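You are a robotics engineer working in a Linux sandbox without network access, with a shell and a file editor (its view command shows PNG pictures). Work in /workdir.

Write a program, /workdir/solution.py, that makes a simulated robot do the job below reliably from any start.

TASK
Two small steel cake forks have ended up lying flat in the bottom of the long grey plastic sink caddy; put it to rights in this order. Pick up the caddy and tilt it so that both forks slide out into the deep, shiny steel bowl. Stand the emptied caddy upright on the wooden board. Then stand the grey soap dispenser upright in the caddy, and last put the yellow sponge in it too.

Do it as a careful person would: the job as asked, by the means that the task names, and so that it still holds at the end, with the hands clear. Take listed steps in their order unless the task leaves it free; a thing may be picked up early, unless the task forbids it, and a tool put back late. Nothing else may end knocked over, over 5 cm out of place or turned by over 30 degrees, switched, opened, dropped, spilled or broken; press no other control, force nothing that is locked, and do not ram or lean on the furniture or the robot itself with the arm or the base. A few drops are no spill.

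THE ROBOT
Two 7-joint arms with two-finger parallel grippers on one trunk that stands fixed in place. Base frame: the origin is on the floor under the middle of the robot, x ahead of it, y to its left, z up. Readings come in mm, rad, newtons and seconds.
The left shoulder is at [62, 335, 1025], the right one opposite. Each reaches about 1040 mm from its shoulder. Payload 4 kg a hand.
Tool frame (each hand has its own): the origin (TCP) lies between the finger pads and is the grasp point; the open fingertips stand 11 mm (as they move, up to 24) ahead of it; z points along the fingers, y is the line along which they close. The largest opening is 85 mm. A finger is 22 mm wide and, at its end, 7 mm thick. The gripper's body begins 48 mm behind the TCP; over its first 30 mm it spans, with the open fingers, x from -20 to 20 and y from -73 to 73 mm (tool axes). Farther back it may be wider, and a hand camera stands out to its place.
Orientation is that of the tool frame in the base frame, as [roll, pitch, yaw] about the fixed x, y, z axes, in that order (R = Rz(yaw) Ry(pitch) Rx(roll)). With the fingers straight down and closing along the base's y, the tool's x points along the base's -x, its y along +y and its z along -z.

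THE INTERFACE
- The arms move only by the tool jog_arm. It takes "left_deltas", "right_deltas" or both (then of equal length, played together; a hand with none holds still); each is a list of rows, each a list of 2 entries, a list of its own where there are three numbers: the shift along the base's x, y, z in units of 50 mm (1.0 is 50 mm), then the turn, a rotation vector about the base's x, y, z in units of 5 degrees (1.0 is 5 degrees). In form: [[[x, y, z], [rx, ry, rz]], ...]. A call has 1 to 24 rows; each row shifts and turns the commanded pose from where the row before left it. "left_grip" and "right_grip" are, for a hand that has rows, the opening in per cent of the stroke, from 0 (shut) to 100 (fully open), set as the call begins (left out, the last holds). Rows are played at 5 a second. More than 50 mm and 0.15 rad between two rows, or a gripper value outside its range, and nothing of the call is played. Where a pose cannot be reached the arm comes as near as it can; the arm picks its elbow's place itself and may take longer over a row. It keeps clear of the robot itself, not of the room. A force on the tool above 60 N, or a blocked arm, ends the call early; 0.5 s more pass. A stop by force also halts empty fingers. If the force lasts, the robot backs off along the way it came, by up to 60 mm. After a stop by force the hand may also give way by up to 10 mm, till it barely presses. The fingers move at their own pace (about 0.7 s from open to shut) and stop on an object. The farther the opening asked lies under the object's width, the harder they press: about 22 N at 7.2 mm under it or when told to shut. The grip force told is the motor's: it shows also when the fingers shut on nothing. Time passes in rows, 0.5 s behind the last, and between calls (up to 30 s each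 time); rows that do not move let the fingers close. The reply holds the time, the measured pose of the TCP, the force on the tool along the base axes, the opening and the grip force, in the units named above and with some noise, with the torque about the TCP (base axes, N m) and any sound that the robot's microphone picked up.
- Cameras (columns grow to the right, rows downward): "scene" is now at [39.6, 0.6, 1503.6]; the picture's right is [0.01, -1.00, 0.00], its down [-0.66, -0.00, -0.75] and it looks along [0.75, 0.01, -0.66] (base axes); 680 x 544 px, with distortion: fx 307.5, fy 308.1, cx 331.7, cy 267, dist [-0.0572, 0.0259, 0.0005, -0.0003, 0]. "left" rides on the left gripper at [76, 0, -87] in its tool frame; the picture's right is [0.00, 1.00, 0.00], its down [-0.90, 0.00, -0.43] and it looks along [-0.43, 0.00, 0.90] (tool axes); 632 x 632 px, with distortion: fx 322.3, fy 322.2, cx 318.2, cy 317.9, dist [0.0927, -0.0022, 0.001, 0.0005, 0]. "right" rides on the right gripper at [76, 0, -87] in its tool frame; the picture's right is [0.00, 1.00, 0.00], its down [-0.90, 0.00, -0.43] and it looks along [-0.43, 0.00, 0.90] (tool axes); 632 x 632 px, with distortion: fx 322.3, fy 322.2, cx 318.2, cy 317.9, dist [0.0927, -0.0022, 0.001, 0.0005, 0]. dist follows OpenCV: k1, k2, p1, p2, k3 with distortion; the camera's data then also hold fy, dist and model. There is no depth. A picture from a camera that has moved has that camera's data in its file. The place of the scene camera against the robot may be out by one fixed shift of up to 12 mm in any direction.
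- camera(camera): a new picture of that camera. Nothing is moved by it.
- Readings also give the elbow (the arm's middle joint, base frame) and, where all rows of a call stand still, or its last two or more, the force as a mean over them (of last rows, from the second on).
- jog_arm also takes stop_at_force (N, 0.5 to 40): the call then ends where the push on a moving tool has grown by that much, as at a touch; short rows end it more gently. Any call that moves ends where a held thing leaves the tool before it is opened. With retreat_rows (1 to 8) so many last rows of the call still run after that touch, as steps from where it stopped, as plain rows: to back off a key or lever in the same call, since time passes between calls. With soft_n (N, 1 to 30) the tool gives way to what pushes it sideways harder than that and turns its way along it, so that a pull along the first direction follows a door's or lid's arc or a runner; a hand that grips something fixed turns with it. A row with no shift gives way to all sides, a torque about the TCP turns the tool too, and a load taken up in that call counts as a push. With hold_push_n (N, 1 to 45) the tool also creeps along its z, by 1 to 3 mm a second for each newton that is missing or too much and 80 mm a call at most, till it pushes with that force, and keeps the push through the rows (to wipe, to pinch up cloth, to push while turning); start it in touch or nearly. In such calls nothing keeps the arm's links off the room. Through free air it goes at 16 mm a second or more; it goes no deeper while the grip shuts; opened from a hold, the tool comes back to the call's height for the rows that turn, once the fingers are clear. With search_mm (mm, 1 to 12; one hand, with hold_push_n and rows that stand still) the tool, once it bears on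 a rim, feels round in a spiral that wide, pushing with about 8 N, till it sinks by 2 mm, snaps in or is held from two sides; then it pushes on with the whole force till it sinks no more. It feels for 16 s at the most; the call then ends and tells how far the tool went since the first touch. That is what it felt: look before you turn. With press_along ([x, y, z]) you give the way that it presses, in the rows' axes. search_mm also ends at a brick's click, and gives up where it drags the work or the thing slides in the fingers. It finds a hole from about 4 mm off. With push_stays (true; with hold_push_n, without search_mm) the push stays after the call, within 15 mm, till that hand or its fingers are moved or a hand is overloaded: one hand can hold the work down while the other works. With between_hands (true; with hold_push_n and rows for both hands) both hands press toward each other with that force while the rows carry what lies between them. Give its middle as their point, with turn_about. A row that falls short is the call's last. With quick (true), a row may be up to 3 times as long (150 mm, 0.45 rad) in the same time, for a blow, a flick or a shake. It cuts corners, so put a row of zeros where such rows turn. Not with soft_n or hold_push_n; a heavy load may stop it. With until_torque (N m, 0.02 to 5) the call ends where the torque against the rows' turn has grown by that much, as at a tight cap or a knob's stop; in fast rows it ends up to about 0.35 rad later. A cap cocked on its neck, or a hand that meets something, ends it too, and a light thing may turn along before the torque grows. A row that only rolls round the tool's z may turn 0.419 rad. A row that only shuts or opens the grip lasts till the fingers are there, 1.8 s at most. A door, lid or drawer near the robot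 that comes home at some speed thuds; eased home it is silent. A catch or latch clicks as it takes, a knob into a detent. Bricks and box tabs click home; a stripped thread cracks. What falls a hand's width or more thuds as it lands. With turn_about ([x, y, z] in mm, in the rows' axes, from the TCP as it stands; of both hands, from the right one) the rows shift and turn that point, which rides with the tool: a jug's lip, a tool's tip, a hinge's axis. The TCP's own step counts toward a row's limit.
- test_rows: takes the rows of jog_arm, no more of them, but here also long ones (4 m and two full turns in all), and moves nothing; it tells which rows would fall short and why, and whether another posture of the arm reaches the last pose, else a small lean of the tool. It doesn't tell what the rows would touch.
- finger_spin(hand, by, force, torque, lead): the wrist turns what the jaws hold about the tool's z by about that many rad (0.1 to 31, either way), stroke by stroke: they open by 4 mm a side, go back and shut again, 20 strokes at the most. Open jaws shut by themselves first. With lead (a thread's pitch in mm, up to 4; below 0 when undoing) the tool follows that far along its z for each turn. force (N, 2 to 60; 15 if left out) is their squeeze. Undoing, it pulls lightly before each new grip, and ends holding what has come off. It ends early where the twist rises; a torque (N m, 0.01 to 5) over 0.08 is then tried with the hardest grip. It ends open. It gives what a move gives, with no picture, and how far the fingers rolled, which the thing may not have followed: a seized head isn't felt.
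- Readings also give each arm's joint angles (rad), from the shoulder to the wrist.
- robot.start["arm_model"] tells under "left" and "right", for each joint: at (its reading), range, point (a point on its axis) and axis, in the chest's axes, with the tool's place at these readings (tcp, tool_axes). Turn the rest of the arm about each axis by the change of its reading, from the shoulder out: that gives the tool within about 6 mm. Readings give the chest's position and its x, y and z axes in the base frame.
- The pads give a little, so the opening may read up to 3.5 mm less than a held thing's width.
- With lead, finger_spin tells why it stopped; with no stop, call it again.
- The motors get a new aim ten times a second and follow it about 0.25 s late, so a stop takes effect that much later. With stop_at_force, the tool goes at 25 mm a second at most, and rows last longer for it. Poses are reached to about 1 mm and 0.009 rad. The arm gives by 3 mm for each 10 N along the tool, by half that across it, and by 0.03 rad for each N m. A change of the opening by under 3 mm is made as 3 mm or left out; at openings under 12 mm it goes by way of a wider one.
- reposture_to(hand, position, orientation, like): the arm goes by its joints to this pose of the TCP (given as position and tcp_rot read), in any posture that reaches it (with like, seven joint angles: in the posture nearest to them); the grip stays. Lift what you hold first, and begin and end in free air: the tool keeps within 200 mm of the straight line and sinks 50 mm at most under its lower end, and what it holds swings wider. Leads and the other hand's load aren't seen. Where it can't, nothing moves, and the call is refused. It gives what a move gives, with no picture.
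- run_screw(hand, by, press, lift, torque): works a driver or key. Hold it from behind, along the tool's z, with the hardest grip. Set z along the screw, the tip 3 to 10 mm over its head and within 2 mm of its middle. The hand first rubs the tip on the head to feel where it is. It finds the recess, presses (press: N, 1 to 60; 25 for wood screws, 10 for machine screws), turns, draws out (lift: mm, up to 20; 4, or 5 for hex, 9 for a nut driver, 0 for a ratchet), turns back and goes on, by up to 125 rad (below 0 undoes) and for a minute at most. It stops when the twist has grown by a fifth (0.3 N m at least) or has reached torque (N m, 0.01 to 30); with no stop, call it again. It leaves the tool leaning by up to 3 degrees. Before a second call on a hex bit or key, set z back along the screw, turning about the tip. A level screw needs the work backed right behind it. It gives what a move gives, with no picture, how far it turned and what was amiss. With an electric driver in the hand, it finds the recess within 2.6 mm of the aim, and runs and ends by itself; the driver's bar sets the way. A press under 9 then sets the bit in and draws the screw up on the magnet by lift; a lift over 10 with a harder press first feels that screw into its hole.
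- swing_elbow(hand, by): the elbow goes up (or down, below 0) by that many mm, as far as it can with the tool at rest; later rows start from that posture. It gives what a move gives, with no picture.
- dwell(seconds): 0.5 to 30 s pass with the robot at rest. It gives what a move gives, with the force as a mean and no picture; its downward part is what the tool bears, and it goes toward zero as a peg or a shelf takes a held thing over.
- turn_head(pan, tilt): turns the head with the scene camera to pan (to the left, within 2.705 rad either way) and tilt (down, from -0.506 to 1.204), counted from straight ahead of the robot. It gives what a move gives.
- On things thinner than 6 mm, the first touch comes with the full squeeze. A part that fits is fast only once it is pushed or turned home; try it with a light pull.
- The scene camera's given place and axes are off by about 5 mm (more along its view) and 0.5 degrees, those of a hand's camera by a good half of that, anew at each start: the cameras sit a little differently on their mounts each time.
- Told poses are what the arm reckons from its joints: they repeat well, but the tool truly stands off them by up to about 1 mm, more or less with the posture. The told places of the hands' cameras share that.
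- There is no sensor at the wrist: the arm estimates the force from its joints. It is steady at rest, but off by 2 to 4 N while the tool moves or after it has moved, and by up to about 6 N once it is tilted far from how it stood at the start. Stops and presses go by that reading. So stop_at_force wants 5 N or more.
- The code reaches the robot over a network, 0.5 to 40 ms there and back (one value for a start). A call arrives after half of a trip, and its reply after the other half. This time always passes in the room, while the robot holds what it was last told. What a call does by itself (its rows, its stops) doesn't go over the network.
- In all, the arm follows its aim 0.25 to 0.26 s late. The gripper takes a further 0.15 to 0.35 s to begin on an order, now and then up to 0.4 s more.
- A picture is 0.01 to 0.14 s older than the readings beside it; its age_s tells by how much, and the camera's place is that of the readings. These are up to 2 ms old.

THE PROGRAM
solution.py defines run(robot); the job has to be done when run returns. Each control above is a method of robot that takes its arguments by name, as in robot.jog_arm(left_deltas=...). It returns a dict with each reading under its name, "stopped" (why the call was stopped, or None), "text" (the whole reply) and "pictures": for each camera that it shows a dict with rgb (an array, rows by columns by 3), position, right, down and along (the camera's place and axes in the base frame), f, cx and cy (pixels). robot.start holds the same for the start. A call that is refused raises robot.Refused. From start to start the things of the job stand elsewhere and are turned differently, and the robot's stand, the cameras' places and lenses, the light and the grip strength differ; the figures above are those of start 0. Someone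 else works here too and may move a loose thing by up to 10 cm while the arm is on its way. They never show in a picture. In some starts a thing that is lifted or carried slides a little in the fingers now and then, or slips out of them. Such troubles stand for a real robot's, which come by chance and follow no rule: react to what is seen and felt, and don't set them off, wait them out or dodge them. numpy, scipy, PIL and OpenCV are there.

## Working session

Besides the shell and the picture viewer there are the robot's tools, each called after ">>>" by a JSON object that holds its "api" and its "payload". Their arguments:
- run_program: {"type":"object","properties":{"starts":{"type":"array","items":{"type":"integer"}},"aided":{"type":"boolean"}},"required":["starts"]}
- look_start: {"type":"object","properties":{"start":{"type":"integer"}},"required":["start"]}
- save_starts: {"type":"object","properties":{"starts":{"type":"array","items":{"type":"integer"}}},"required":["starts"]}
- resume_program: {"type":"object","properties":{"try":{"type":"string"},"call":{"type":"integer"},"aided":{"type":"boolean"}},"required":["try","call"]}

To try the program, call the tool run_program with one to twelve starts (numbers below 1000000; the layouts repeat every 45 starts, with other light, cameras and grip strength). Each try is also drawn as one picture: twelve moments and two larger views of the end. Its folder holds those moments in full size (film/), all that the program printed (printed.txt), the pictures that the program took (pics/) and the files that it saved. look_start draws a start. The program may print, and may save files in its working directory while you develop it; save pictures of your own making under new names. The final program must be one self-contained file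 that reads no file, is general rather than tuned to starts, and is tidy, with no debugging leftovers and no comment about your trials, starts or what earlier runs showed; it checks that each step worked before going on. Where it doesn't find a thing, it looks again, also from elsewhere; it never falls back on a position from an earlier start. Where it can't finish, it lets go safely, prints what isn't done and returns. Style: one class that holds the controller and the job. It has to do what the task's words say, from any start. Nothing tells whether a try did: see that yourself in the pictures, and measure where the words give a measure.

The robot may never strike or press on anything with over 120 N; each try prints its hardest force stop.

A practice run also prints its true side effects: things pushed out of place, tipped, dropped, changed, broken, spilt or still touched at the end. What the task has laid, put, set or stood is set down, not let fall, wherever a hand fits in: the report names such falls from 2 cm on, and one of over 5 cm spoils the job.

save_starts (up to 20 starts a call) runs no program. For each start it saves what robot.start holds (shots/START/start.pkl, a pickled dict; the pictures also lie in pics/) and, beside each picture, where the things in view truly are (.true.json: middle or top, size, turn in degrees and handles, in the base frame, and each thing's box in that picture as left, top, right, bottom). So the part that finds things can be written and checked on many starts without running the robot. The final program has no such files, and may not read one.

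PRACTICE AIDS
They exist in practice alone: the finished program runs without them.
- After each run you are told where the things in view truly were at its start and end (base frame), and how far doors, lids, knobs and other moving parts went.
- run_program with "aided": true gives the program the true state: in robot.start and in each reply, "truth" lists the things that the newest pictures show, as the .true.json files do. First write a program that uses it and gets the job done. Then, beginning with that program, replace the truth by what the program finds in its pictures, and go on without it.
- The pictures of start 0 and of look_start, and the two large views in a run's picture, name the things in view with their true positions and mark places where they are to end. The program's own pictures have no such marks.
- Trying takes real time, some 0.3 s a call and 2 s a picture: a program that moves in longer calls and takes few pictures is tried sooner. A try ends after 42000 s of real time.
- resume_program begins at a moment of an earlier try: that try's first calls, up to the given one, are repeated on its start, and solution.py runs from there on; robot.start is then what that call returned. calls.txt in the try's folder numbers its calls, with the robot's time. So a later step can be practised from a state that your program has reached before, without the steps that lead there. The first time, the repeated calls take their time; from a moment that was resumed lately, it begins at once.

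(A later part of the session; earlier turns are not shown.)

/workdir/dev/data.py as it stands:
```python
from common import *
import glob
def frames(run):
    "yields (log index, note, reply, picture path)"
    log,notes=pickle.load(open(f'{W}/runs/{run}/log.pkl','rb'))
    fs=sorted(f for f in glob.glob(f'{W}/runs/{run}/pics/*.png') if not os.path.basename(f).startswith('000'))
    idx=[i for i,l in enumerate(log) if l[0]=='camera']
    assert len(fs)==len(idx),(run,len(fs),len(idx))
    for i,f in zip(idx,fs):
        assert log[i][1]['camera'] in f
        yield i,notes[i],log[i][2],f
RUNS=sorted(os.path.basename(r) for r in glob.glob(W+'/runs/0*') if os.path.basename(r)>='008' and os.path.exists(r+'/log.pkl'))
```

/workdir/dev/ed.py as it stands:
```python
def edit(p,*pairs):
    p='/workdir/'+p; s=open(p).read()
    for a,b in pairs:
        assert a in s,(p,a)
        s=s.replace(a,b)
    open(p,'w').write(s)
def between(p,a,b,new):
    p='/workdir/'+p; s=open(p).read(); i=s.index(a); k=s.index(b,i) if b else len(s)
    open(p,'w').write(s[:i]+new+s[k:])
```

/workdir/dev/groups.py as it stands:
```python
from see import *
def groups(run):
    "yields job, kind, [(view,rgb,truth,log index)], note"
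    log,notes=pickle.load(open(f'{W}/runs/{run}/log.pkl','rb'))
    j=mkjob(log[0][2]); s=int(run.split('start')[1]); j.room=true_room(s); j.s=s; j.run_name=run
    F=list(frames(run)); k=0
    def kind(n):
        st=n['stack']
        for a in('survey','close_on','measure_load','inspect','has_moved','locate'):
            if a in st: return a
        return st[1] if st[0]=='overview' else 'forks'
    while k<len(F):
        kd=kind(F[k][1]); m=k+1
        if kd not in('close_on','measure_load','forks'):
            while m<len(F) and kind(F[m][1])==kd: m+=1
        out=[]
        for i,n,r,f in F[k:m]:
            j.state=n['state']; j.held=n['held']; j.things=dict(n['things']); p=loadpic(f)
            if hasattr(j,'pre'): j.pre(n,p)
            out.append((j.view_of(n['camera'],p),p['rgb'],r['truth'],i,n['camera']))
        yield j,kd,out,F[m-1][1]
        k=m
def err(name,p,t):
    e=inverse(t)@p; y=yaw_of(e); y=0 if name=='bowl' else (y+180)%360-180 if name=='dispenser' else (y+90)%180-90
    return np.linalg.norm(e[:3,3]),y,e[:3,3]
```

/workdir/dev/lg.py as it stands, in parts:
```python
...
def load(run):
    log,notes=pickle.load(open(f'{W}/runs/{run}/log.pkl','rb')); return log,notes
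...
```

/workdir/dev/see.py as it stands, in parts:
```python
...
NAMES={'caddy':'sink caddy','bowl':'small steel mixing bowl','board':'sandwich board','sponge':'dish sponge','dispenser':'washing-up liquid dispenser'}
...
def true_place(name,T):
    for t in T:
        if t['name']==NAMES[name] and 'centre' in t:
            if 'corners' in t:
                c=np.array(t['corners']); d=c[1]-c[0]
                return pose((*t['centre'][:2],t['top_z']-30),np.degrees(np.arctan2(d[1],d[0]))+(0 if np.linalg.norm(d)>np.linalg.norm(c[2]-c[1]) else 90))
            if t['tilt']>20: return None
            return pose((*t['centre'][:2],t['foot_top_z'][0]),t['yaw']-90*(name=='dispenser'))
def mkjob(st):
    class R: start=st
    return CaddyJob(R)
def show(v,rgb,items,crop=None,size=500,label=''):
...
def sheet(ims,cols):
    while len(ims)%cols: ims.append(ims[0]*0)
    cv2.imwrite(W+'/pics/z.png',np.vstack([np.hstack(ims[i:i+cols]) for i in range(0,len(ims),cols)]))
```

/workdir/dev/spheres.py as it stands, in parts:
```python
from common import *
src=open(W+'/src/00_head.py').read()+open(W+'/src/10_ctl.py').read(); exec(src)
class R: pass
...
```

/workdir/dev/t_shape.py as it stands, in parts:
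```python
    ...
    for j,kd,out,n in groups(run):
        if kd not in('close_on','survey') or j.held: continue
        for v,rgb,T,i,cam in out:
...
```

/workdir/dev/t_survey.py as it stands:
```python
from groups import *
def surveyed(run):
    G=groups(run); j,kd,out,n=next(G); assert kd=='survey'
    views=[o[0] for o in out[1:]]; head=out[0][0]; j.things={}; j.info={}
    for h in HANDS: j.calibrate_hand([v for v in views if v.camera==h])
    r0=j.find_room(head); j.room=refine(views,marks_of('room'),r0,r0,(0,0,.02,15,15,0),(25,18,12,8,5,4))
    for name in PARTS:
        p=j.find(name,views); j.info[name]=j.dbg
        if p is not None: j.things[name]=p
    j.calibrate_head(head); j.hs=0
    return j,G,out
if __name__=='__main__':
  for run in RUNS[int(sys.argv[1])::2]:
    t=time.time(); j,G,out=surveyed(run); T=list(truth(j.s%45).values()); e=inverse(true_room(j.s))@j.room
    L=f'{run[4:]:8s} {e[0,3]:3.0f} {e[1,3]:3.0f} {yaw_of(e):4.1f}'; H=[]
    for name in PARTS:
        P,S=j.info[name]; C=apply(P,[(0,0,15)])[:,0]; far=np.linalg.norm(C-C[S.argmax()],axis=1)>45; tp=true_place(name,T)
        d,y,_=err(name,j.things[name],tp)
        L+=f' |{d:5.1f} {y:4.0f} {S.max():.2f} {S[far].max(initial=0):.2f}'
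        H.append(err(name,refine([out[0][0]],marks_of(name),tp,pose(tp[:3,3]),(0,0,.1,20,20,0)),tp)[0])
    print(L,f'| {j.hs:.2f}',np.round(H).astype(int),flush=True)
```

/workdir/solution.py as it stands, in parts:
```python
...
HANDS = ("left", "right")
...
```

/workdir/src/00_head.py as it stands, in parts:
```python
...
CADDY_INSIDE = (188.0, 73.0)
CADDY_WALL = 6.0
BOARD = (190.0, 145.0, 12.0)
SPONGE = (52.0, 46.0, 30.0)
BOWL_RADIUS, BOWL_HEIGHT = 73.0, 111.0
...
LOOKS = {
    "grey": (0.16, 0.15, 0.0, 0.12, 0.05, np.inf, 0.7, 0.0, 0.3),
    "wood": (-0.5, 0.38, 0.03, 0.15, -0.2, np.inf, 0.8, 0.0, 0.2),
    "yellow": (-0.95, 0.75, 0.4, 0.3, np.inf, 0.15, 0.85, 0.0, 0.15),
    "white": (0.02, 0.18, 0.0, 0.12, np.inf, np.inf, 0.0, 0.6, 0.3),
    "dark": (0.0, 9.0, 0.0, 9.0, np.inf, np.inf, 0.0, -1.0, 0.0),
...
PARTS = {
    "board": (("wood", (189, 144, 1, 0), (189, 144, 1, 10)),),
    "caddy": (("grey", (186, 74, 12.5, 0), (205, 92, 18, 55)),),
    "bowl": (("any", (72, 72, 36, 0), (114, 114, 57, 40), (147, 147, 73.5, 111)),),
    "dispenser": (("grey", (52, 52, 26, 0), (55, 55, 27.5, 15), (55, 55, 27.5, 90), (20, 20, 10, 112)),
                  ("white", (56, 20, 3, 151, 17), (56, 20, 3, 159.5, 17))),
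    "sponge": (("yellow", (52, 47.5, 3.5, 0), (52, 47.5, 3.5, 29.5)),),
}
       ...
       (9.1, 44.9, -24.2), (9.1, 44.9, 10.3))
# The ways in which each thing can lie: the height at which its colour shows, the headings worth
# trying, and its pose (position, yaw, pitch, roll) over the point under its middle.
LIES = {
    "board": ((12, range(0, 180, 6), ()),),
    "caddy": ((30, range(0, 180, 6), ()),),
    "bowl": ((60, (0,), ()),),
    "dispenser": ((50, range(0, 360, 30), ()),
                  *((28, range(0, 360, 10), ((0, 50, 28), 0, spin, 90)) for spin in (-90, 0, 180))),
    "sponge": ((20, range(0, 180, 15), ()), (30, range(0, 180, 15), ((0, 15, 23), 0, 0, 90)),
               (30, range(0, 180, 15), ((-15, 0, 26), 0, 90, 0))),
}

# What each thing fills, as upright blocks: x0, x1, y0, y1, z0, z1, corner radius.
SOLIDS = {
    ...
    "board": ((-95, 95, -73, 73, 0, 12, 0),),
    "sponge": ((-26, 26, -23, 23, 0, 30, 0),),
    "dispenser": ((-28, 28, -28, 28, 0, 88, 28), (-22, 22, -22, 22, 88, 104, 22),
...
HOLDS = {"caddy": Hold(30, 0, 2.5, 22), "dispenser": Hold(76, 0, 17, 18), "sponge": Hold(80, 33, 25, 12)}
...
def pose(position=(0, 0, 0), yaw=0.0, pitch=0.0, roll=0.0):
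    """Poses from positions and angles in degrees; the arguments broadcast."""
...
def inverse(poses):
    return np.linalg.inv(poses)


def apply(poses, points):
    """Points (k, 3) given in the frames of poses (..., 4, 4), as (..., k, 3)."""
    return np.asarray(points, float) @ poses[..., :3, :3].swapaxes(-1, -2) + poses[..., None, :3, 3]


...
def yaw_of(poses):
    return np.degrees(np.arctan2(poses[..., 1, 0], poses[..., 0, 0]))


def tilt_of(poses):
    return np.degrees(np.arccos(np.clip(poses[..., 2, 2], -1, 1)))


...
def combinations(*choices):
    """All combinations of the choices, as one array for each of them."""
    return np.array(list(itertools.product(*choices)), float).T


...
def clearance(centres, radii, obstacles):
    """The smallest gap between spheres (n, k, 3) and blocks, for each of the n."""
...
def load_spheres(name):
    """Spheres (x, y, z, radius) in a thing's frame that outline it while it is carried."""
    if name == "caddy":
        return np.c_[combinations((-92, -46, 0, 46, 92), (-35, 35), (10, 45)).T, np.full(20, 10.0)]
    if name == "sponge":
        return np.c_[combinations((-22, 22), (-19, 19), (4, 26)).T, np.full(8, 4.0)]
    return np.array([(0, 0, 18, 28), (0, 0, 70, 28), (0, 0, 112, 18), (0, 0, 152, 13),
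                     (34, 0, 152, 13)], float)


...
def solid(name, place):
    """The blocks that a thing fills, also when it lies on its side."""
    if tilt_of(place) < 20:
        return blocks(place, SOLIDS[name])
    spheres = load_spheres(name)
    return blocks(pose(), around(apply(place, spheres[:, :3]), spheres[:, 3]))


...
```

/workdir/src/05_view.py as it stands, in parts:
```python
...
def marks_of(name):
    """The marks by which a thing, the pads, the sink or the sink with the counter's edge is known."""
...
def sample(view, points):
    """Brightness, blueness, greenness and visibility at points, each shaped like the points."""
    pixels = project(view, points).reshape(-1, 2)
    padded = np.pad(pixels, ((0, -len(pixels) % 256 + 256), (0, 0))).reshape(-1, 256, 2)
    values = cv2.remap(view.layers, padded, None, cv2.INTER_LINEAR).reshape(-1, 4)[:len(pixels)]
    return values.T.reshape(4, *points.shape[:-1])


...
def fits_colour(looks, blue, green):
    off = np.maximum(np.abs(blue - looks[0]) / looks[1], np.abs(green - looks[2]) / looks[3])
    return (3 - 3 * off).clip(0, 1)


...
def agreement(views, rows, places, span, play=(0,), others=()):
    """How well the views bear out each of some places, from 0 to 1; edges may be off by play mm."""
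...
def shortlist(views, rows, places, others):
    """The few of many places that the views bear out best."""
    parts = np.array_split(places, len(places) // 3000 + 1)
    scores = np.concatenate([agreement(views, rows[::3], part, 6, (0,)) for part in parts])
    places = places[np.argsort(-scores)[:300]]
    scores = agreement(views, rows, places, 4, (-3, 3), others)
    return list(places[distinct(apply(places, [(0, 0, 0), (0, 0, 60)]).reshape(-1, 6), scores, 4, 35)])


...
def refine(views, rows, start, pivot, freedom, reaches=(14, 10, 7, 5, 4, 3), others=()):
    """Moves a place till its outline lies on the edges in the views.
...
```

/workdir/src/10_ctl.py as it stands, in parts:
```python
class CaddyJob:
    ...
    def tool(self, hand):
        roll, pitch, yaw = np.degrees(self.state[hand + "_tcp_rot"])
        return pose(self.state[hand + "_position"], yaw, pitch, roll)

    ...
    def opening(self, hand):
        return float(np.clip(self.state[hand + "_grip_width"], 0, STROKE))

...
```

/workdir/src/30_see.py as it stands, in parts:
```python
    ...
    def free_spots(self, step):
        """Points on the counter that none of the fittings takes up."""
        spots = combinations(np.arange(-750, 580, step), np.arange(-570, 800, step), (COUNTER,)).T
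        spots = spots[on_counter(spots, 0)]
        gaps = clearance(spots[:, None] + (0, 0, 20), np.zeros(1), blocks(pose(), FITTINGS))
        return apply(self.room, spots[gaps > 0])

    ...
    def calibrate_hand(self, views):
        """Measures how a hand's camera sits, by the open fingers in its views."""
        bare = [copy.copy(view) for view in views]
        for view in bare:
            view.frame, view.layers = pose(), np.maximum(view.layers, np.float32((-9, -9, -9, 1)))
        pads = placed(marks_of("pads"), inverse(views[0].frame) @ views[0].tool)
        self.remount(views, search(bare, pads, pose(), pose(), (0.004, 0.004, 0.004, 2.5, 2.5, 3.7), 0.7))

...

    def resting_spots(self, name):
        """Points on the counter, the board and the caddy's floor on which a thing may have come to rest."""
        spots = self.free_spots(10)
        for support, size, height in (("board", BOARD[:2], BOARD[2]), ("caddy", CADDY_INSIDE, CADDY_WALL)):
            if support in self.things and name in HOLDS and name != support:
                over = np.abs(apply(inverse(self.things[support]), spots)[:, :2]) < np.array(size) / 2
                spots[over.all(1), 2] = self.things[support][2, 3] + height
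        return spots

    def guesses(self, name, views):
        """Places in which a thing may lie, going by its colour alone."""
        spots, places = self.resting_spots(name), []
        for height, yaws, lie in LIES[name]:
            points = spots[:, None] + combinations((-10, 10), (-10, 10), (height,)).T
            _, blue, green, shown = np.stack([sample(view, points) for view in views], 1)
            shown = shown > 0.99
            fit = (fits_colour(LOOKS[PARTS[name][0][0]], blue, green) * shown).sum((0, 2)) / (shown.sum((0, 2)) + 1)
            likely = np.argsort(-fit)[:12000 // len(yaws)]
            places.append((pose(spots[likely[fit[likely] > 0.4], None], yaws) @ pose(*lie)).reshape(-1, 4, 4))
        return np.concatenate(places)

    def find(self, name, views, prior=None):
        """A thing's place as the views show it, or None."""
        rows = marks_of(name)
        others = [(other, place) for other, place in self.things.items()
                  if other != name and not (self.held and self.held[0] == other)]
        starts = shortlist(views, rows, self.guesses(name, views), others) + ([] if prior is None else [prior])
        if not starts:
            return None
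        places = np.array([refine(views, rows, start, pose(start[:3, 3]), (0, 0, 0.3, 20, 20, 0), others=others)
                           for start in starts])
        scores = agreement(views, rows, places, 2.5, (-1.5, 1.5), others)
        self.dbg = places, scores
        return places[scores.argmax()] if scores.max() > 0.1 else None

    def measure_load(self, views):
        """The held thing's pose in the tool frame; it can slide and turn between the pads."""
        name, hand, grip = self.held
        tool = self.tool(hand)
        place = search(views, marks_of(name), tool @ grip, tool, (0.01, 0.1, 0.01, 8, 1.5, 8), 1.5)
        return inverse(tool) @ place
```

```bash
cd /workdir/dev; export OMP_NUM_THREADS=1; python3 - <<'EOF'
from ed import *
edit('src/00_head.py',('SPONGE = (52.0, 46.0, 30.0)','SPONGE = (50.0, 50.0, 30.0)'),('(52, 47.5, 3.5, 0), (52, 47.5, 3.5, 29.5)','(50, 50, 3.5, 0), (50, 50, 3.5, 29.5)'),
('"sponge": ((-26, 26, -23, 23, 0, 30, 0),)','"sponge": ((-26, 26, -26, 26, 0, 30, 0),)'),('combinations((-22, 22), (-19, 19), (4, 26))','combinations((-22, 22), (-22, 22), (4, 26))'))
between('src/00_head.py','# The ways in which','# What each thing fills','''# The ways in which each thing can lie: the height at which its colour shows, the headings worth
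# trying, and its pose (position, yaw, pitch, roll) over the point under its middle.
LIES = {
    "board": ((12, range(0, 180, 6), ()),),
    "caddy": ((30, range(0, 180, 6), ()),),
    "bowl": ((60, (0,), ()),),
    "dispenser": ((50, range(0, 360, 45), ()), (28, range(0, 360, 10), ((-50, 0, 28), 0, 90))),
    "sponge": ((20, range(0, 90, 15), ()), (30, range(0, 180, 15), ((0, 15, 25), 0, 0, 90))),
}
ALIKE = {"board": 180, "caddy": 180, "bowl": 1, "dispenser": 360, "sponge": 90}  # after such a turn
FOUND = {"board": 0.45, "caddy": 0.48, "bowl": 0.64, "dispenser": 0.45, "sponge": 0.3}  # least agreement

''')
between('src/30_see.py','    def resting_spots(','    def measure_load(','''    def resting_spots(self, name):
        """Points on the counter, the board and the caddy's floor where there is room for a thing."""
        spots = self.free_spots(10)
        for support, size, height in (("board", BOARD[:2], BOARD[2]), ("caddy", CADDY_INSIDE, CADDY_WALL)):
            if support in self.things and name in HOLDS and name != support:
                over = np.abs(apply(inverse(self.things[support]), spots)[:, :2]) < np.array(size) / 2
                spots[over.all(1), 2] = self.things[support][2, 3] + height
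        for other in {"caddy", "bowl"} & set(self.things) if name in ("dispenser", "sponge") else ():
            spots = spots[clearance(spots[:, None] + (0, 0, 30), np.zeros(1), solid(other, self.things[other])) > 10]
        return spots

    def guesses(self, name, views):
        """For each way in which a thing can lie, its likely places, going by its colour alone."""
        spots = self.resting_spots(name)
        for height, yaws, lie in LIES[name]:
            points = spots[:, None] + combinations((-10, 10), (-10, 10), (height,)).T
            _, blue, green, shown = np.stack([sample(view, points) for view in views], 1)
            fit = fits_colour(LOOKS[PARTS[name][0][0]], blue, green) * (shown > 0.99)
            fit = fit.sum((0, 2)) / ((shown > 0.99).sum((0, 2)) + 1)
            likely = np.argsort(-fit)[:12000 // len(yaws)]
            yield (pose(spots[likely[fit[likely] > 0.3], None], yaws) @ pose(*lie)).reshape(-1, 4, 4)

    def find(self, name, views, prior=None):
        """A thing's place as the views show it, or None; prior is where it was seen last."""
        rows, others = marks_of(name), [thing for thing in self.things.items() if thing[0] != name]
        places = []
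        for guesses in self.guesses(name, views):
            for place in shortlist(views, rows, guesses, others) if len(guesses) else ():
                tipped = tilt_of(place) > 20
                freedom = (0.1 * tipped, 0.1 * tipped, 0.3, 20, 20, 3 * tipped)
                for reaches in ((14, 10, 7), (7, 5, 4, 3)):
                    if name == "dispenser":
                        spun = place @ pose(yaw=np.arange(0, 360, 10))
                        place = spun[agreement(views, rows, spun, 3, (-2, 2), others).argmax()]
                    place = refine(views, rows, place, pose(place[:3, 3]), freedom, reaches, others)
                places.append(place)
        if prior is not None:
            freedom = (0, 0, 0.15 if name == "dispenser" else 0.02, 3, 3, 0)
            places.append(refine(views, rows, prior, pose(prior[:3, 3]), freedom, (8, 6, 4, 3), others))
        if not places:
            return None
        scores = agreement(views, rows, np.array(places), 2.5, (-1.5, 1.5), others)
        scores -= 0.06 * (tilt_of(np.array(places)) > 20)
        if prior is not None:
            scores[-1] += 0.05
        self.dbg = np.array(places), scores
        place = places[scores.argmax()]
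        if prior is not None:
            place = place @ pose(yaw=ALIKE[name] * np.round(yaw_of(inverse(place) @ prior) / ALIKE[name]))
        return place if scores.max() > FOUND[name] else None

''')
edit('src/05_view.py',('scores, 4, 35)','scores, 3, 35)'))
EOF
cat > t_all.py <<'EOF'
from t_survey import *
def centre(name,T):
    for t in T:
        if t['name']==NAMES[name] and 'centre' in t: return np.array(t['centre']),t
    return None,None
H={'caddy':27.5,'dispenser':62.5,'sponge':15,'bowl':55.5,'board':6}
OUT=[]
for run in RUNS[int(sys.argv[1])::2]:
    j,G,_=surveyed(run); room=j.room
    for j,kd,out,n in G:
        views=[o[0] for o in out]; T=[t for o in out[::-1] for t in o[2]]; cam=out[0][4]
        if j.held:
            c,t=centre(j.held[0],T); j.things[j.held[0]]=j.tool(j.held[1])@j.held[2]
        if kd=='close_on': names=[min(HOLDS,key=lambda k:abs(HOLDS[k].wide-j.opening(cam)))]
        elif kd in('pour','deliver'): names=['bowl' if kd=='pour' else 'board' if j.held[0]=='caddy' else 'caddy']
        elif kd in('inspect','errand','locate'): names=list(PARTS)
        elif kd=='measure_load':
            name,hand,grip=j.held; p=j.tool(hand)@j.measure_load(views); p0=j.tool(hand)@grip
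            if c is not None:
                R=j.tool(hand)[:3,:3]
                OUT.append(dict(run=run,i=out[0][3],kd=kd,name=name,e=(apply(p,[(0,0,H[name])])[0]-c)@R,e0=(apply(p0,[(0,0,H[name])])[0]-c)@R,tilt=(tilt_of(p),tilt_of(p0),t.get('tilt')),s=agreement(views,marks_of(name),p[None],2.5,(-1.5,1.5))[0],p=p))
            continue
        else: continue
        for name in names:
            prior=j.things.pop(name,None); c,t=centre(name,T); rec=dict(run=run,i=out[0][3],kd=kd,name=name)
            j.dbg=None; p=j.find(name,views,prior)
            if j.dbg is not None:
                P,S=j.dbg; b=P[S.argmax()]; C=apply(P,[(0,0,H[name])])[:,0]
                if c is None and prior is not None: c=apply(prior,[(0,0,H[name])])[0]; rec['unseen']=1
                if c is not None:
                    d=np.linalg.norm(C-c,axis=1); tp=true_place(name,T)
                    rec.update(e=C[S.argmax()]-c,s=S.max(),sfalse=S[d>25].max(initial=0),yaw=err(name,b,tp)[1] if tp is not None else 0,p=b,isprior=S.argmax()==len(S)-1)
            OUT.append(rec)
            if prior is not None: j.things[name]=prior
    pickle.dump(OUT,open(f'/tmp/all{sys.argv[1]}.pkl','wb'))
EOF
cat > t_rep.py <<'EOF'
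from see import *
O=sum([pickle.load(open(f'/tmp/all{k}.pkl','rb')) for k in(0,1)],[])
for kd,name in sorted({(o['kd'],o['name']) for o in O}):
    R=[o for o in O if (o['kd'],o['name'])==(kd,name) and 'e' in o]
    if not R: continue
    e=np.linalg.norm([o['e'] for o in R],axis=1); s=np.array([o['s'] for o in R])
    if kd=='measure_load':
        print(kd,name,len(R),'err',np.percentile(e,(50,90,100)).round(1),'before',np.percentile(np.linalg.norm([o['e0'] for o in R],axis=1),(50,90,100)).round(1),'s',np.percentile(s,(0,10,50)).round(2),[(R[k]['run'],R[k]['i']) for k in np.argsort(-e)[:3]])
    else:
        ok=s>FOUND[name]
        print(kd,name,len(R),'found',ok.sum(),'err',np.percentile(e[ok],(50,90,100)).round(1) if ok.any() else '','s',np.percentile(s,(0,10,50)).round(2),'false',max(o['sfalse'] for o in R).round(2),[(R[k]['run'],R[k]['i']) for k in np.flatnonzero(ok&(e>9))[:3]],'miss',[(R[k]['run'],R[k]['i']) for k in np.flatnonzero(~ok)[:3]])
EOF
(timeout 570 python t_all.py 0 > /tmp/a.txt 2>&1 & timeout 570 python t_all.py 1 > /tmp/b.txt 2>&1; wait); tail -n 5 /tmp/a.txt /tmp/b.txt; python t_rep.py
```

```text
==> /tmp/a.txt <==

==> /tmp/b.txt <==
close_on caddy 74 found 74 err [1.3 2.3 3. ] s [0.73 0.78 0.83] false 0.68 [] miss []
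close_on dispenser 30 found 30 err [1.6 2.9 4.2] s [0.46 0.59 0.67] false 0.47 [] miss []
close_on sponge 28 found 28 err [0.8 1.3 2.1] s [0.82 0.83 0.85] false 0.45 [] miss []
deliver board 21 found 21 err [1.3 3.1 3.3] s [0.68 0.72 0.78] false 0.61 [] miss []
deliver caddy 34 found 30 err [ 1.6 12.  13.6] s [0.41 0.48 0.63] false 0.51 [('009_start3', 81), ('008_start1', 78), ('009_start7', 174)] miss [('008_start16', 76), ('010_start2', 128), ('010_start13', 103)]
errand board 58 found 58 err [1.5 3.  3.4] s [0.59 0.61 0.68] false 0.44 [] miss []
errand bowl 58 found 58 err [1.9 2.8 4.2] s [0.73 0.75 0.81] false 0.6 [] miss []
errand caddy 58 found 58 err [ 2.4  5.1 11.2] s [0.49 0.56 0.68] false 0.49 [('010_start5', 57)] miss []
errand dispenser 58 found 48 err [1.7 3.2 9.4] s [0.4  0.42 0.52] false 0.45 [('010_start10', 85)] miss [('008_start16', 125), ('008_start16', 143), ('008_start16', 179)]
errand sponge 58 found 58 err [2.2 6.  8.4] s [0.65 0.67 0.76] false 0.35 [] miss []
inspect board 55 found 55 err [1.  2.  3.4] s [0.57 0.62 0.69] false 0.43 [] miss []
inspect bowl 55 found 42 err [2.4 3.6 4.7] s [0.46 0.58 0.79] false 0.58 [] miss [('008_start0', 56), ('010_start10', 60), ('010_start2', 138)]
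inspect caddy 55 found 55 err [1.3 2.5 6.3] s [0.65 0.69 0.78] false 0.71 [] miss []
inspect dispenser 55 found 43 err [ 1.4  2.8 35.4] s [0.26 0.41 0.51] false 0.48 [('009_start3', 123)] miss [('008_start0', 56), ('008_start16', 86), ('009_start22', 90)]
inspect sponge 55 found 55 err [1.4 3.4 4.6] s [0.64 0.72 0.8 ] false 0.3 [] miss []
measure_load caddy 160 err [ 4.7 10.  39.8] before [ 2.8  5.2 34. ] s [0.39 0.52 0.65] [('009_start31', 71), ('009_start31', 31), ('009_start15', 38)]
measure_load dispenser 41 err [ 9.3 18.1 31.8] before [1.  2.2 7.4] s [0.08 0.3  0.48] [('010_start34', 82), ('009_start31', 137), ('010_start5', 127)]
measure_load sponge 28 err [ 4.4  8.5 10.2] before [2.2 3.5 5.7] s [0.4  0.4  0.63] [('010_start7', 107), ('010_start7', 109), ('009_start27', 114)]
pour bowl 28 found 28 err [2.3 4.1 6.5] s [0.64 0.71 0.74] false 0.65 [] miss []
```

```bash
cd /workdir/dev; export OMP_NUM_THREADS=1; cat > t_vw.py <<'EOF'
from t_survey import *
O=sum([pickle.load(open(f'/tmp/all{k}.pkl','rb')) for k in(0,1)],[])
name=sys.argv[1]; crop=float(sys.argv[2]); ims=[]
for a in sys.argv[3:]:
    run,i=a.split(':'); run=run.replace('s','_start'); o=[o for o in O if (o['run'],o['i'],o['name'])==(run,int(i),name)][0]
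    G=groups(run); j,kd,out,n=next(G)
    for h in HANDS: j.calibrate_hand([x[0] for x in out if x[4]==h])
    for j,kd,out,n in G:
        if out[0][3]==int(i): break
    T=[t for x in out[::-1] for t in x[2]]; tp=true_place(name,T) if kd!='measure_load' else j.tool(j.held[1])@j.held[2]
    print(a,o['e'].round(1),np.round(o['s'],2),o.get('e0',np.zeros(1)).round(1),o.get('tilt'))
    for v,rgb,_,k,cam in out:
        c=apply(o['p'],[(0,0,50)])[0]
        if (sample(v,apply(o['p'],combinations((-30,30),(-30,30),(0,80)).T))[3]>0).any() or kd=='measure_load':
            ims.append(show(v,rgb,[(marks_of(name),q,c) for q,c in((tp,(0,0,255)),(o['p'],(0,255,0))) if q is not None],(c,crop) if crop else None,470,f'{a} {k}{cam}'))
sheet(ims,4)
EOF
python t_vw.py dispenser 0 010s34:82 009s31:137 010s5:127 010s34:79 008s0:74 009s3:77 009s3:80 009s7:170 2>&1 | tail -n 12
```

```text
010s34:82 [ 11.    3.5 -29.6] 0.24 [1.1 0.  0.5] (np.float64(5.558914676720281), np.float64(0.37031264190712), 1)
009s31:137 [-16.3  -1.6  19.3] 0.3 [-0.1 -0.3  0.5] (np.float64(10.199259623017143), np.float64(0.05741457526320952), 0)
010s5:127 [ -4.2  -0.6 -22.6] 0.55 [ 4.4  0.  -2.8] (np.float64(10.196989098879047), np.float64(0.29969986367196594), 1)
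010s34:79 [-2.   1.5  1.9] 0.5 [ 0.2  1.  -0. ] (np.float64(2.544684529810281), np.float64(0.12862484159319298), 0)
008s0:74 [-6.  -0.6 -7.5] 0.5 [-0.3  0.   0.3] (np.float64(6.096061539882496), np.float64(0.2447777942686493), 0)
009s3:77 [-3.8  1.4 -7.4] 0.08 [ 0.3 -0.4 -0.3] (np.float64(1.3288420129961394), np.float64(0.1282593051634661), 0)
009s3:80 [-9.7  1.4 -8. ] 0.17 [-2.1 -0.2  0.8] (np.float64(1.2886972084896529), np.float64(0.14911303858700184), 0)
009s7:170 [-2.4  0.3 -2.5] 0.31 [ 0.2 -0.5 -0.4] (np.float64(1.5645238199464648), np.float64(0.12808160986750597), 0)
```

View /workdir/pics/z.png

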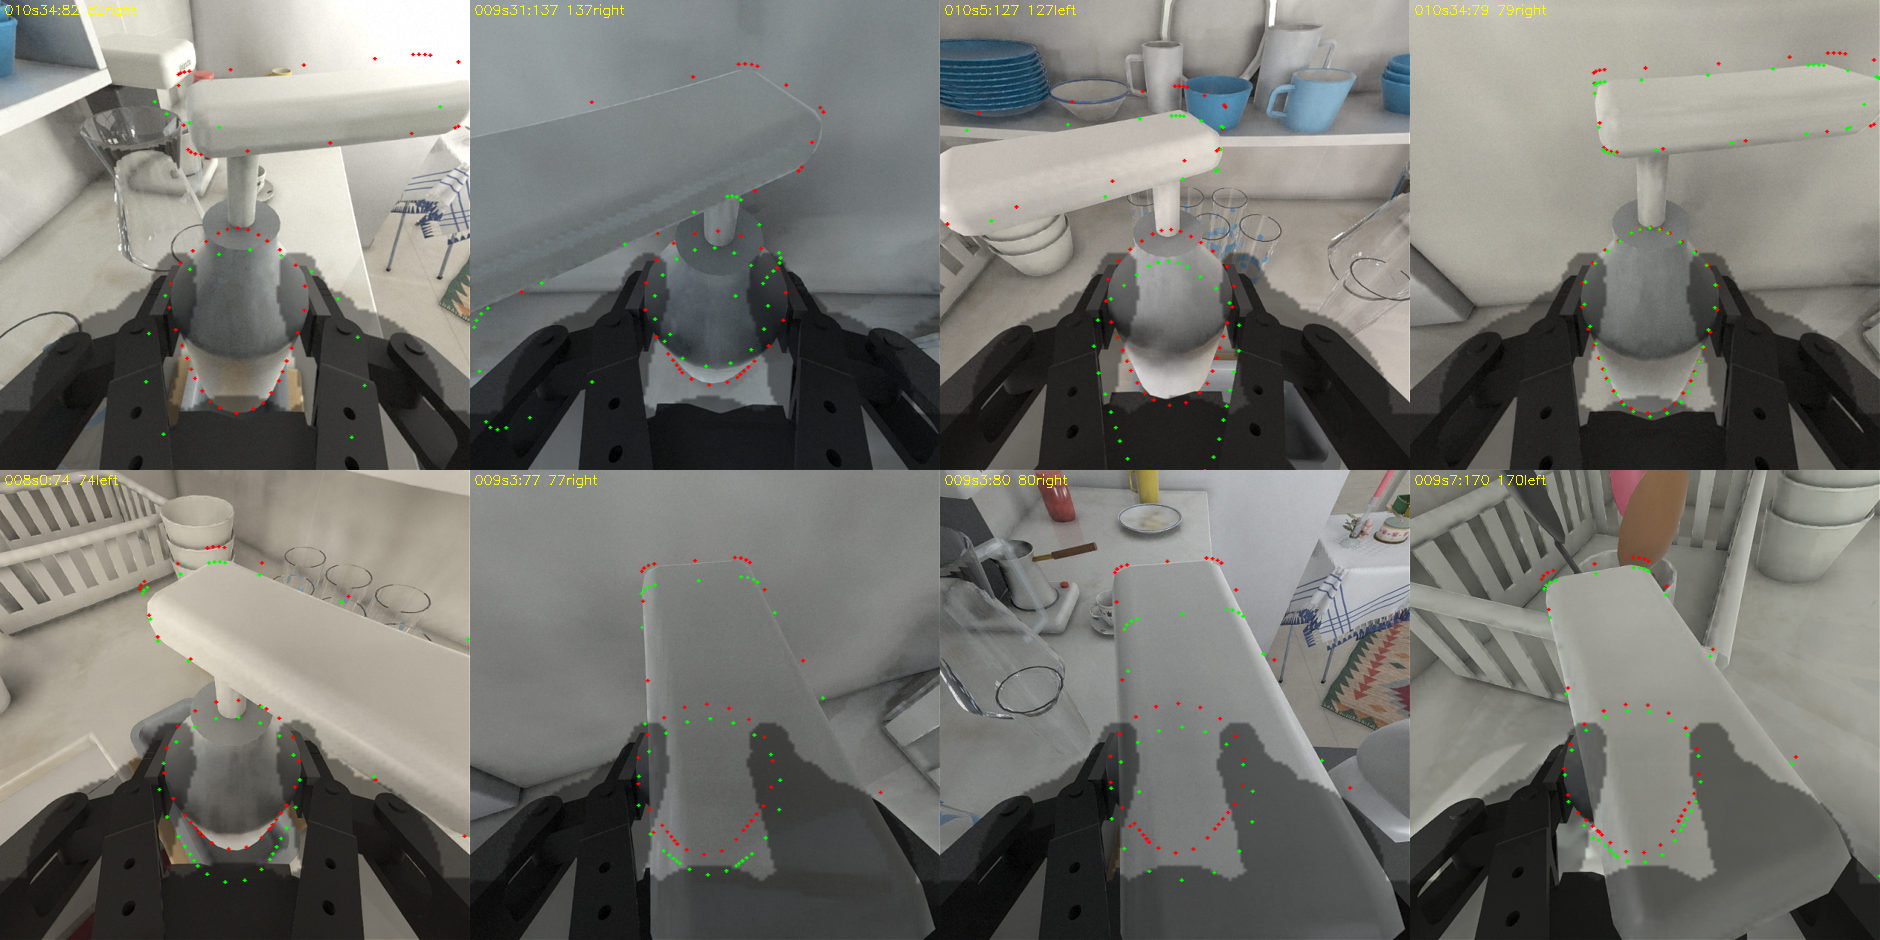

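```bash
cd /workdir/dev; export OMP_NUM_THREADS=1; cat > t_slide.py <<'EOF'
from see import *
H={'caddy':27.5,'dispenser':62.5,'sponge':15}
for run in RUNS:
    log,notes=pickle.load(open(f'{W}/runs/{run}/log.pkl','rb')); j=mkjob(log[0][2]); last=None
    for i,n in sorted(notes.items()):
        if not n['held']: last=None; continue
        name,hand,grip=n['held']; j.state=n['state']; T=j.tool(hand)
        t=[t for t in log[i][2]['truth'] if t['name']==NAMES[name] and 'centre' in t]
        if not t: continue
        t=t[0]; c=apply(inverse(T),[t['centre']])[0]
        if last is None: g0=grip; last=apply(grip,[(0,0,H[name])])[0]
        dt=t.get('tilt',0)-tilt_of(T@g0) if name!='sponge' else 0
        if np.linalg.norm(c-last)>5.5: print(run,i,name,n['stack'][2],'tool',(c-last).round(),'world',(T[:3,:3]@(c-last)).round(),'dtilt',round(dt),'tilt',round(tilt_of(T@g0)),'w',j.opening(hand))
        last=c
EOF
python t_slide.py
```

```text
008_start0 46 caddy deliver tool [ 3. -0. -6.] world [-1.  2.  6.] dtilt 3 tilt 0 w 6.1
008_start16 75 dispenser deliver tool [-6. -1.  4.] world [ 1. -1. -7.] dtilt 2 tilt 0 w 54.7
009_start15 38 caddy lower tool [18. -1. -3.] world [-6.  8. 15.] dtilt -7 tilt 12 w 10.8
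009_start31 31 caddy pick_up tool [-18.  -1.  29.] world [  1.   4. -34.] dtilt -1 tilt 1 w 6.0
009_start31 71 caddy pick_up tool [-16.  -2.  27.] world [  2.   3. -31.] dtilt -1 tilt 1 w 6.5
009_start7 199 sponge pick_up tool [-0. -0.  6.] world [ 3.  2. -5.] dtilt 0 tilt 0 w 33.6
010_start10 49 caddy deliver tool [-2. -6.  2.] world [ 4.  4. -3.] dtilt 5 tilt 0 w 6.0
010_start15 38 caddy pour tool [-8.  2.  6.] world [10.  1. -1.] dtilt 3 tilt 73 w 6.0
010_start2 52 caddy pour tool [ 2. -0.  6.] world [ 3.  2. -5.] dtilt 2 tilt 77 w 6.0
```

```bash
cd /workdir/dev; export OMP_NUM_THREADS=1; python - <<'EOF'
from see import *
O=sum([pickle.load(open(f'/tmp/all{k}.pkl','rb')) for k in(0,1)],[])
for name in('caddy','sponge'):
  R=[o for o in O if (o['kd'],o['name'])==('measure_load',name)]
  E=np.array([o['e'] for o in R]); E0=np.array([o['e0'] for o in R]); print(np.median(E,0).round(1),np.median(abs(E-np.median(E,0)),0).round(1),np.median(E0,0).round(1))
  print([(o['run'],o['i'],o['e'].round().tolist()) for o in R if np.linalg.norm(o['e'])>11][:14])
EOF
python t_vw.py caddy 0 009s31:31 009s31:71 009s15:38 010s15:38 010s34:34 010s34:37 010s34:46 010s34:50 | tail -n 12
```

```text
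[-2.6  0.1  1.6] [2.2 0.9 1.3] [-0.5 -0.9  0.6]
[('008_start16', 41, [-13.0, 0.0, -3.0]), ('009_start15', 38, [-2.0, 2.0, -24.0]), ('009_start3', 32, [-12.0, -1.0, 0.0]), ('009_start3', 41, [-11.0, -0.0, 2.0]), ('009_start34', 143, [-13.0, -1.0, 0.0]), ('009_start34', 151, [-13.0, -0.0, -1.0]), ('010_start15', 38, [3.0, -3.0, -14.0]), ('010_start2', 52, [-16.0, -1.0, -4.0]), ('010_start2', 58, [-11.0, -0.0, -1.0]), ('010_start5', 91, [-4.0, -0.0, 11.0]), ('010_start76', 27, [-14.0, 1.0, -4.0]), ('010_start76', 35, [-16.0, 1.0, -3.0]), ('008_start1', 32, [-13.0, -1.0, -0.0]), ('009_start31', 31, [21.0, 0.0, -33.0])]
[ 1.5  0.3 -1.8] [1.7 0.8 2.2] [ 0.3  0.1 -1.5]
[]
009s31:31 [ 20.7   0.1 -33. ] 0.46 [ 17.8   1.  -28.9] (np.float64(1.1152920567352216), np.float64(0.791649730980076), 0)
009s31:71 [ 18.3   0.8 -35.3] 0.52 [ 16.1   2.4 -26.9] (np.float64(6.960446119448071), np.float64(0.7350653038728292), 0)
009s15:38 [ -1.5   1.9 -23.7] 0.55 [-14.8  -2.2   2.2] (np.float64(10.673282535171607), np.float64(11.73344681057736), 5)
010s15:38 [  2.9  -2.6 -14.1] 0.58 [10.7 -4.3 -7.6] (np.float64(72.95546036630802), np.float64(72.7945872444225), 76)
010s34:34 [-3.7  0.1  1.3] 0.63 [ 0.1 -1.3 -0.1] (np.float64(1.1750502607678661), np.float64(1.2231943582927298), 4)
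010s34:37 [1.9 0.  2.6] 0.61 [ 1.2 -1.3 -0.9] (np.float64(75.06648242064509), np.float64(73.87362175295712), 74)
010s34:46 [-7.7  3.3 -3.2] 0.56 [ 1.2 -1.3 -0.3] (np.float64(120.59471606869451), np.float64(118.23464186316903), 118)
010s34:50 [-4.9  0.1  1.5] 0.62 [ 0.8 -1.   0.4] (np.float64(0.4335066666501482), np.float64(0.057295779531716946), 3)
```

View /workdir/pics/z.png

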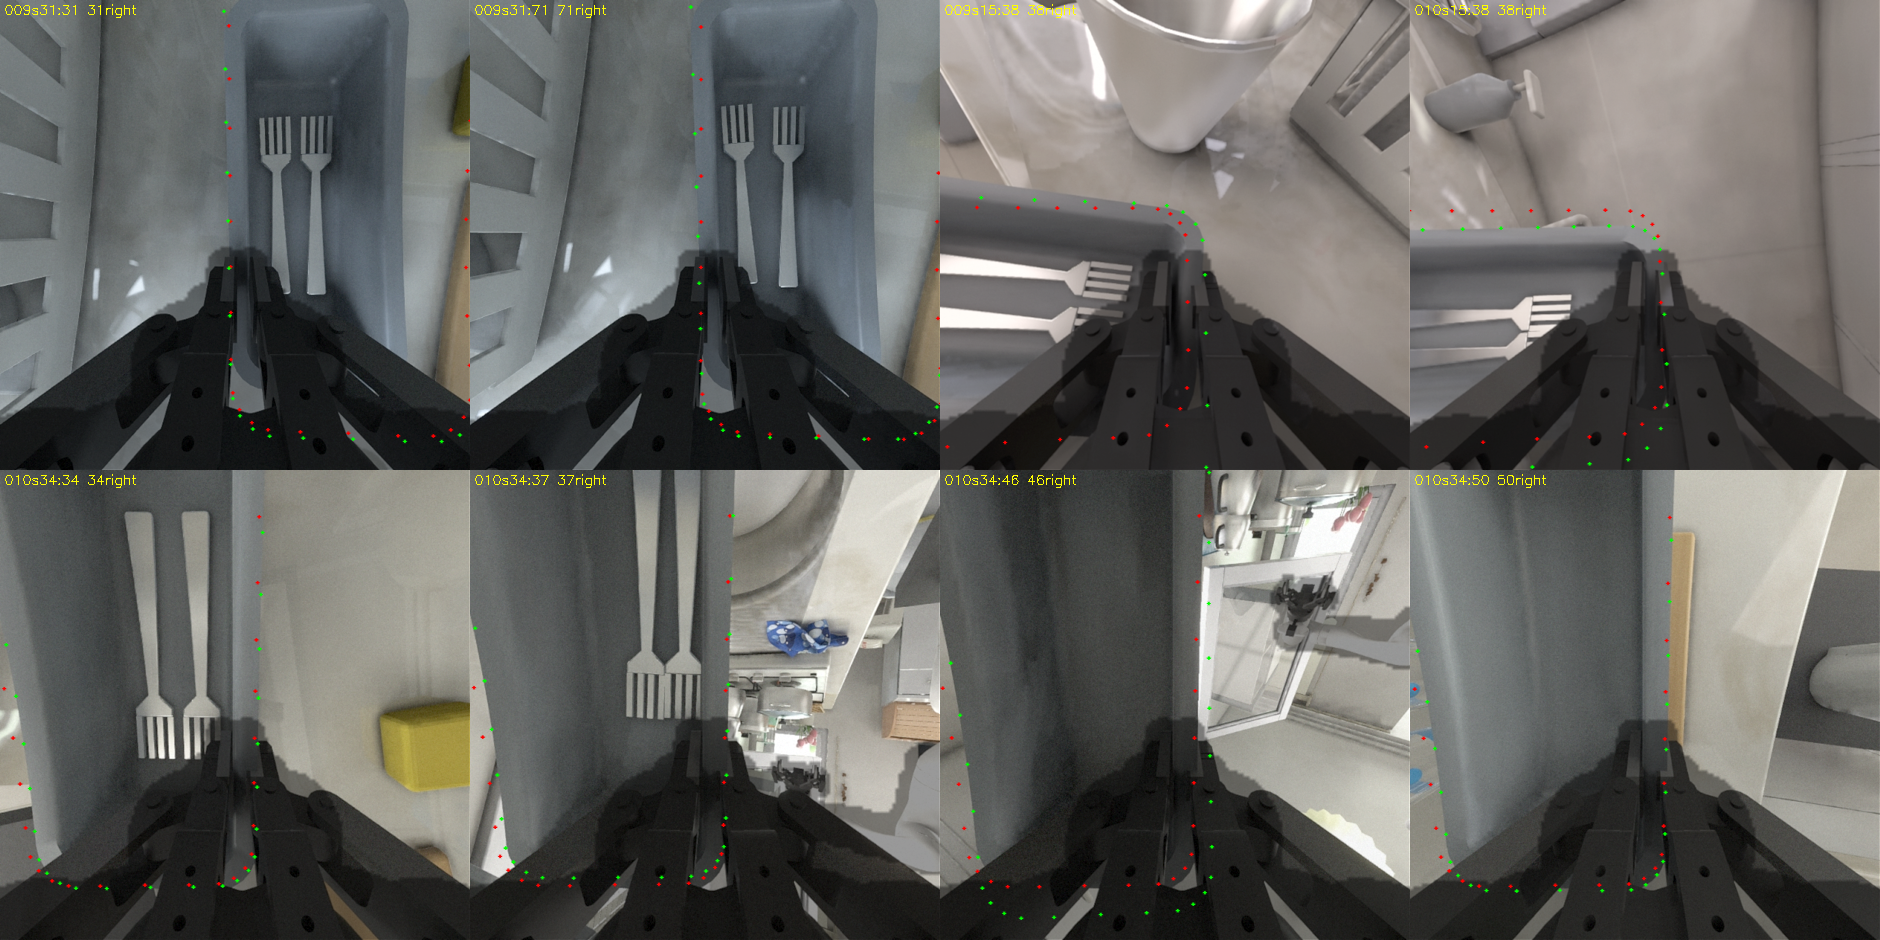

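```bash
cd /workdir/dev; export OMP_NUM_THREADS=1; python t_vw.py caddy 420 009s3:81 008s1:78 009s7:174 008s16:76 010s2:128 010s13:103 | tail -n 12
```

```text
009s3:81 [  0.4 -11.9   0.5] 0.59 [0.] None
008s1:78 [ -1.8 -12.2   0.5] 0.67 [0.] None
009s7:174 [13.1 -3.7  0.5] 0.52 [0.] None
008s16:76 [ 18.5 -13.1   0.5] 0.41 [0.] None
010s2:128 [ 1.5 -1.6  0.5] 0.43 [0.] None
010s13:103 [1.1 1.8 0.5] 0.47 [0.] None
```

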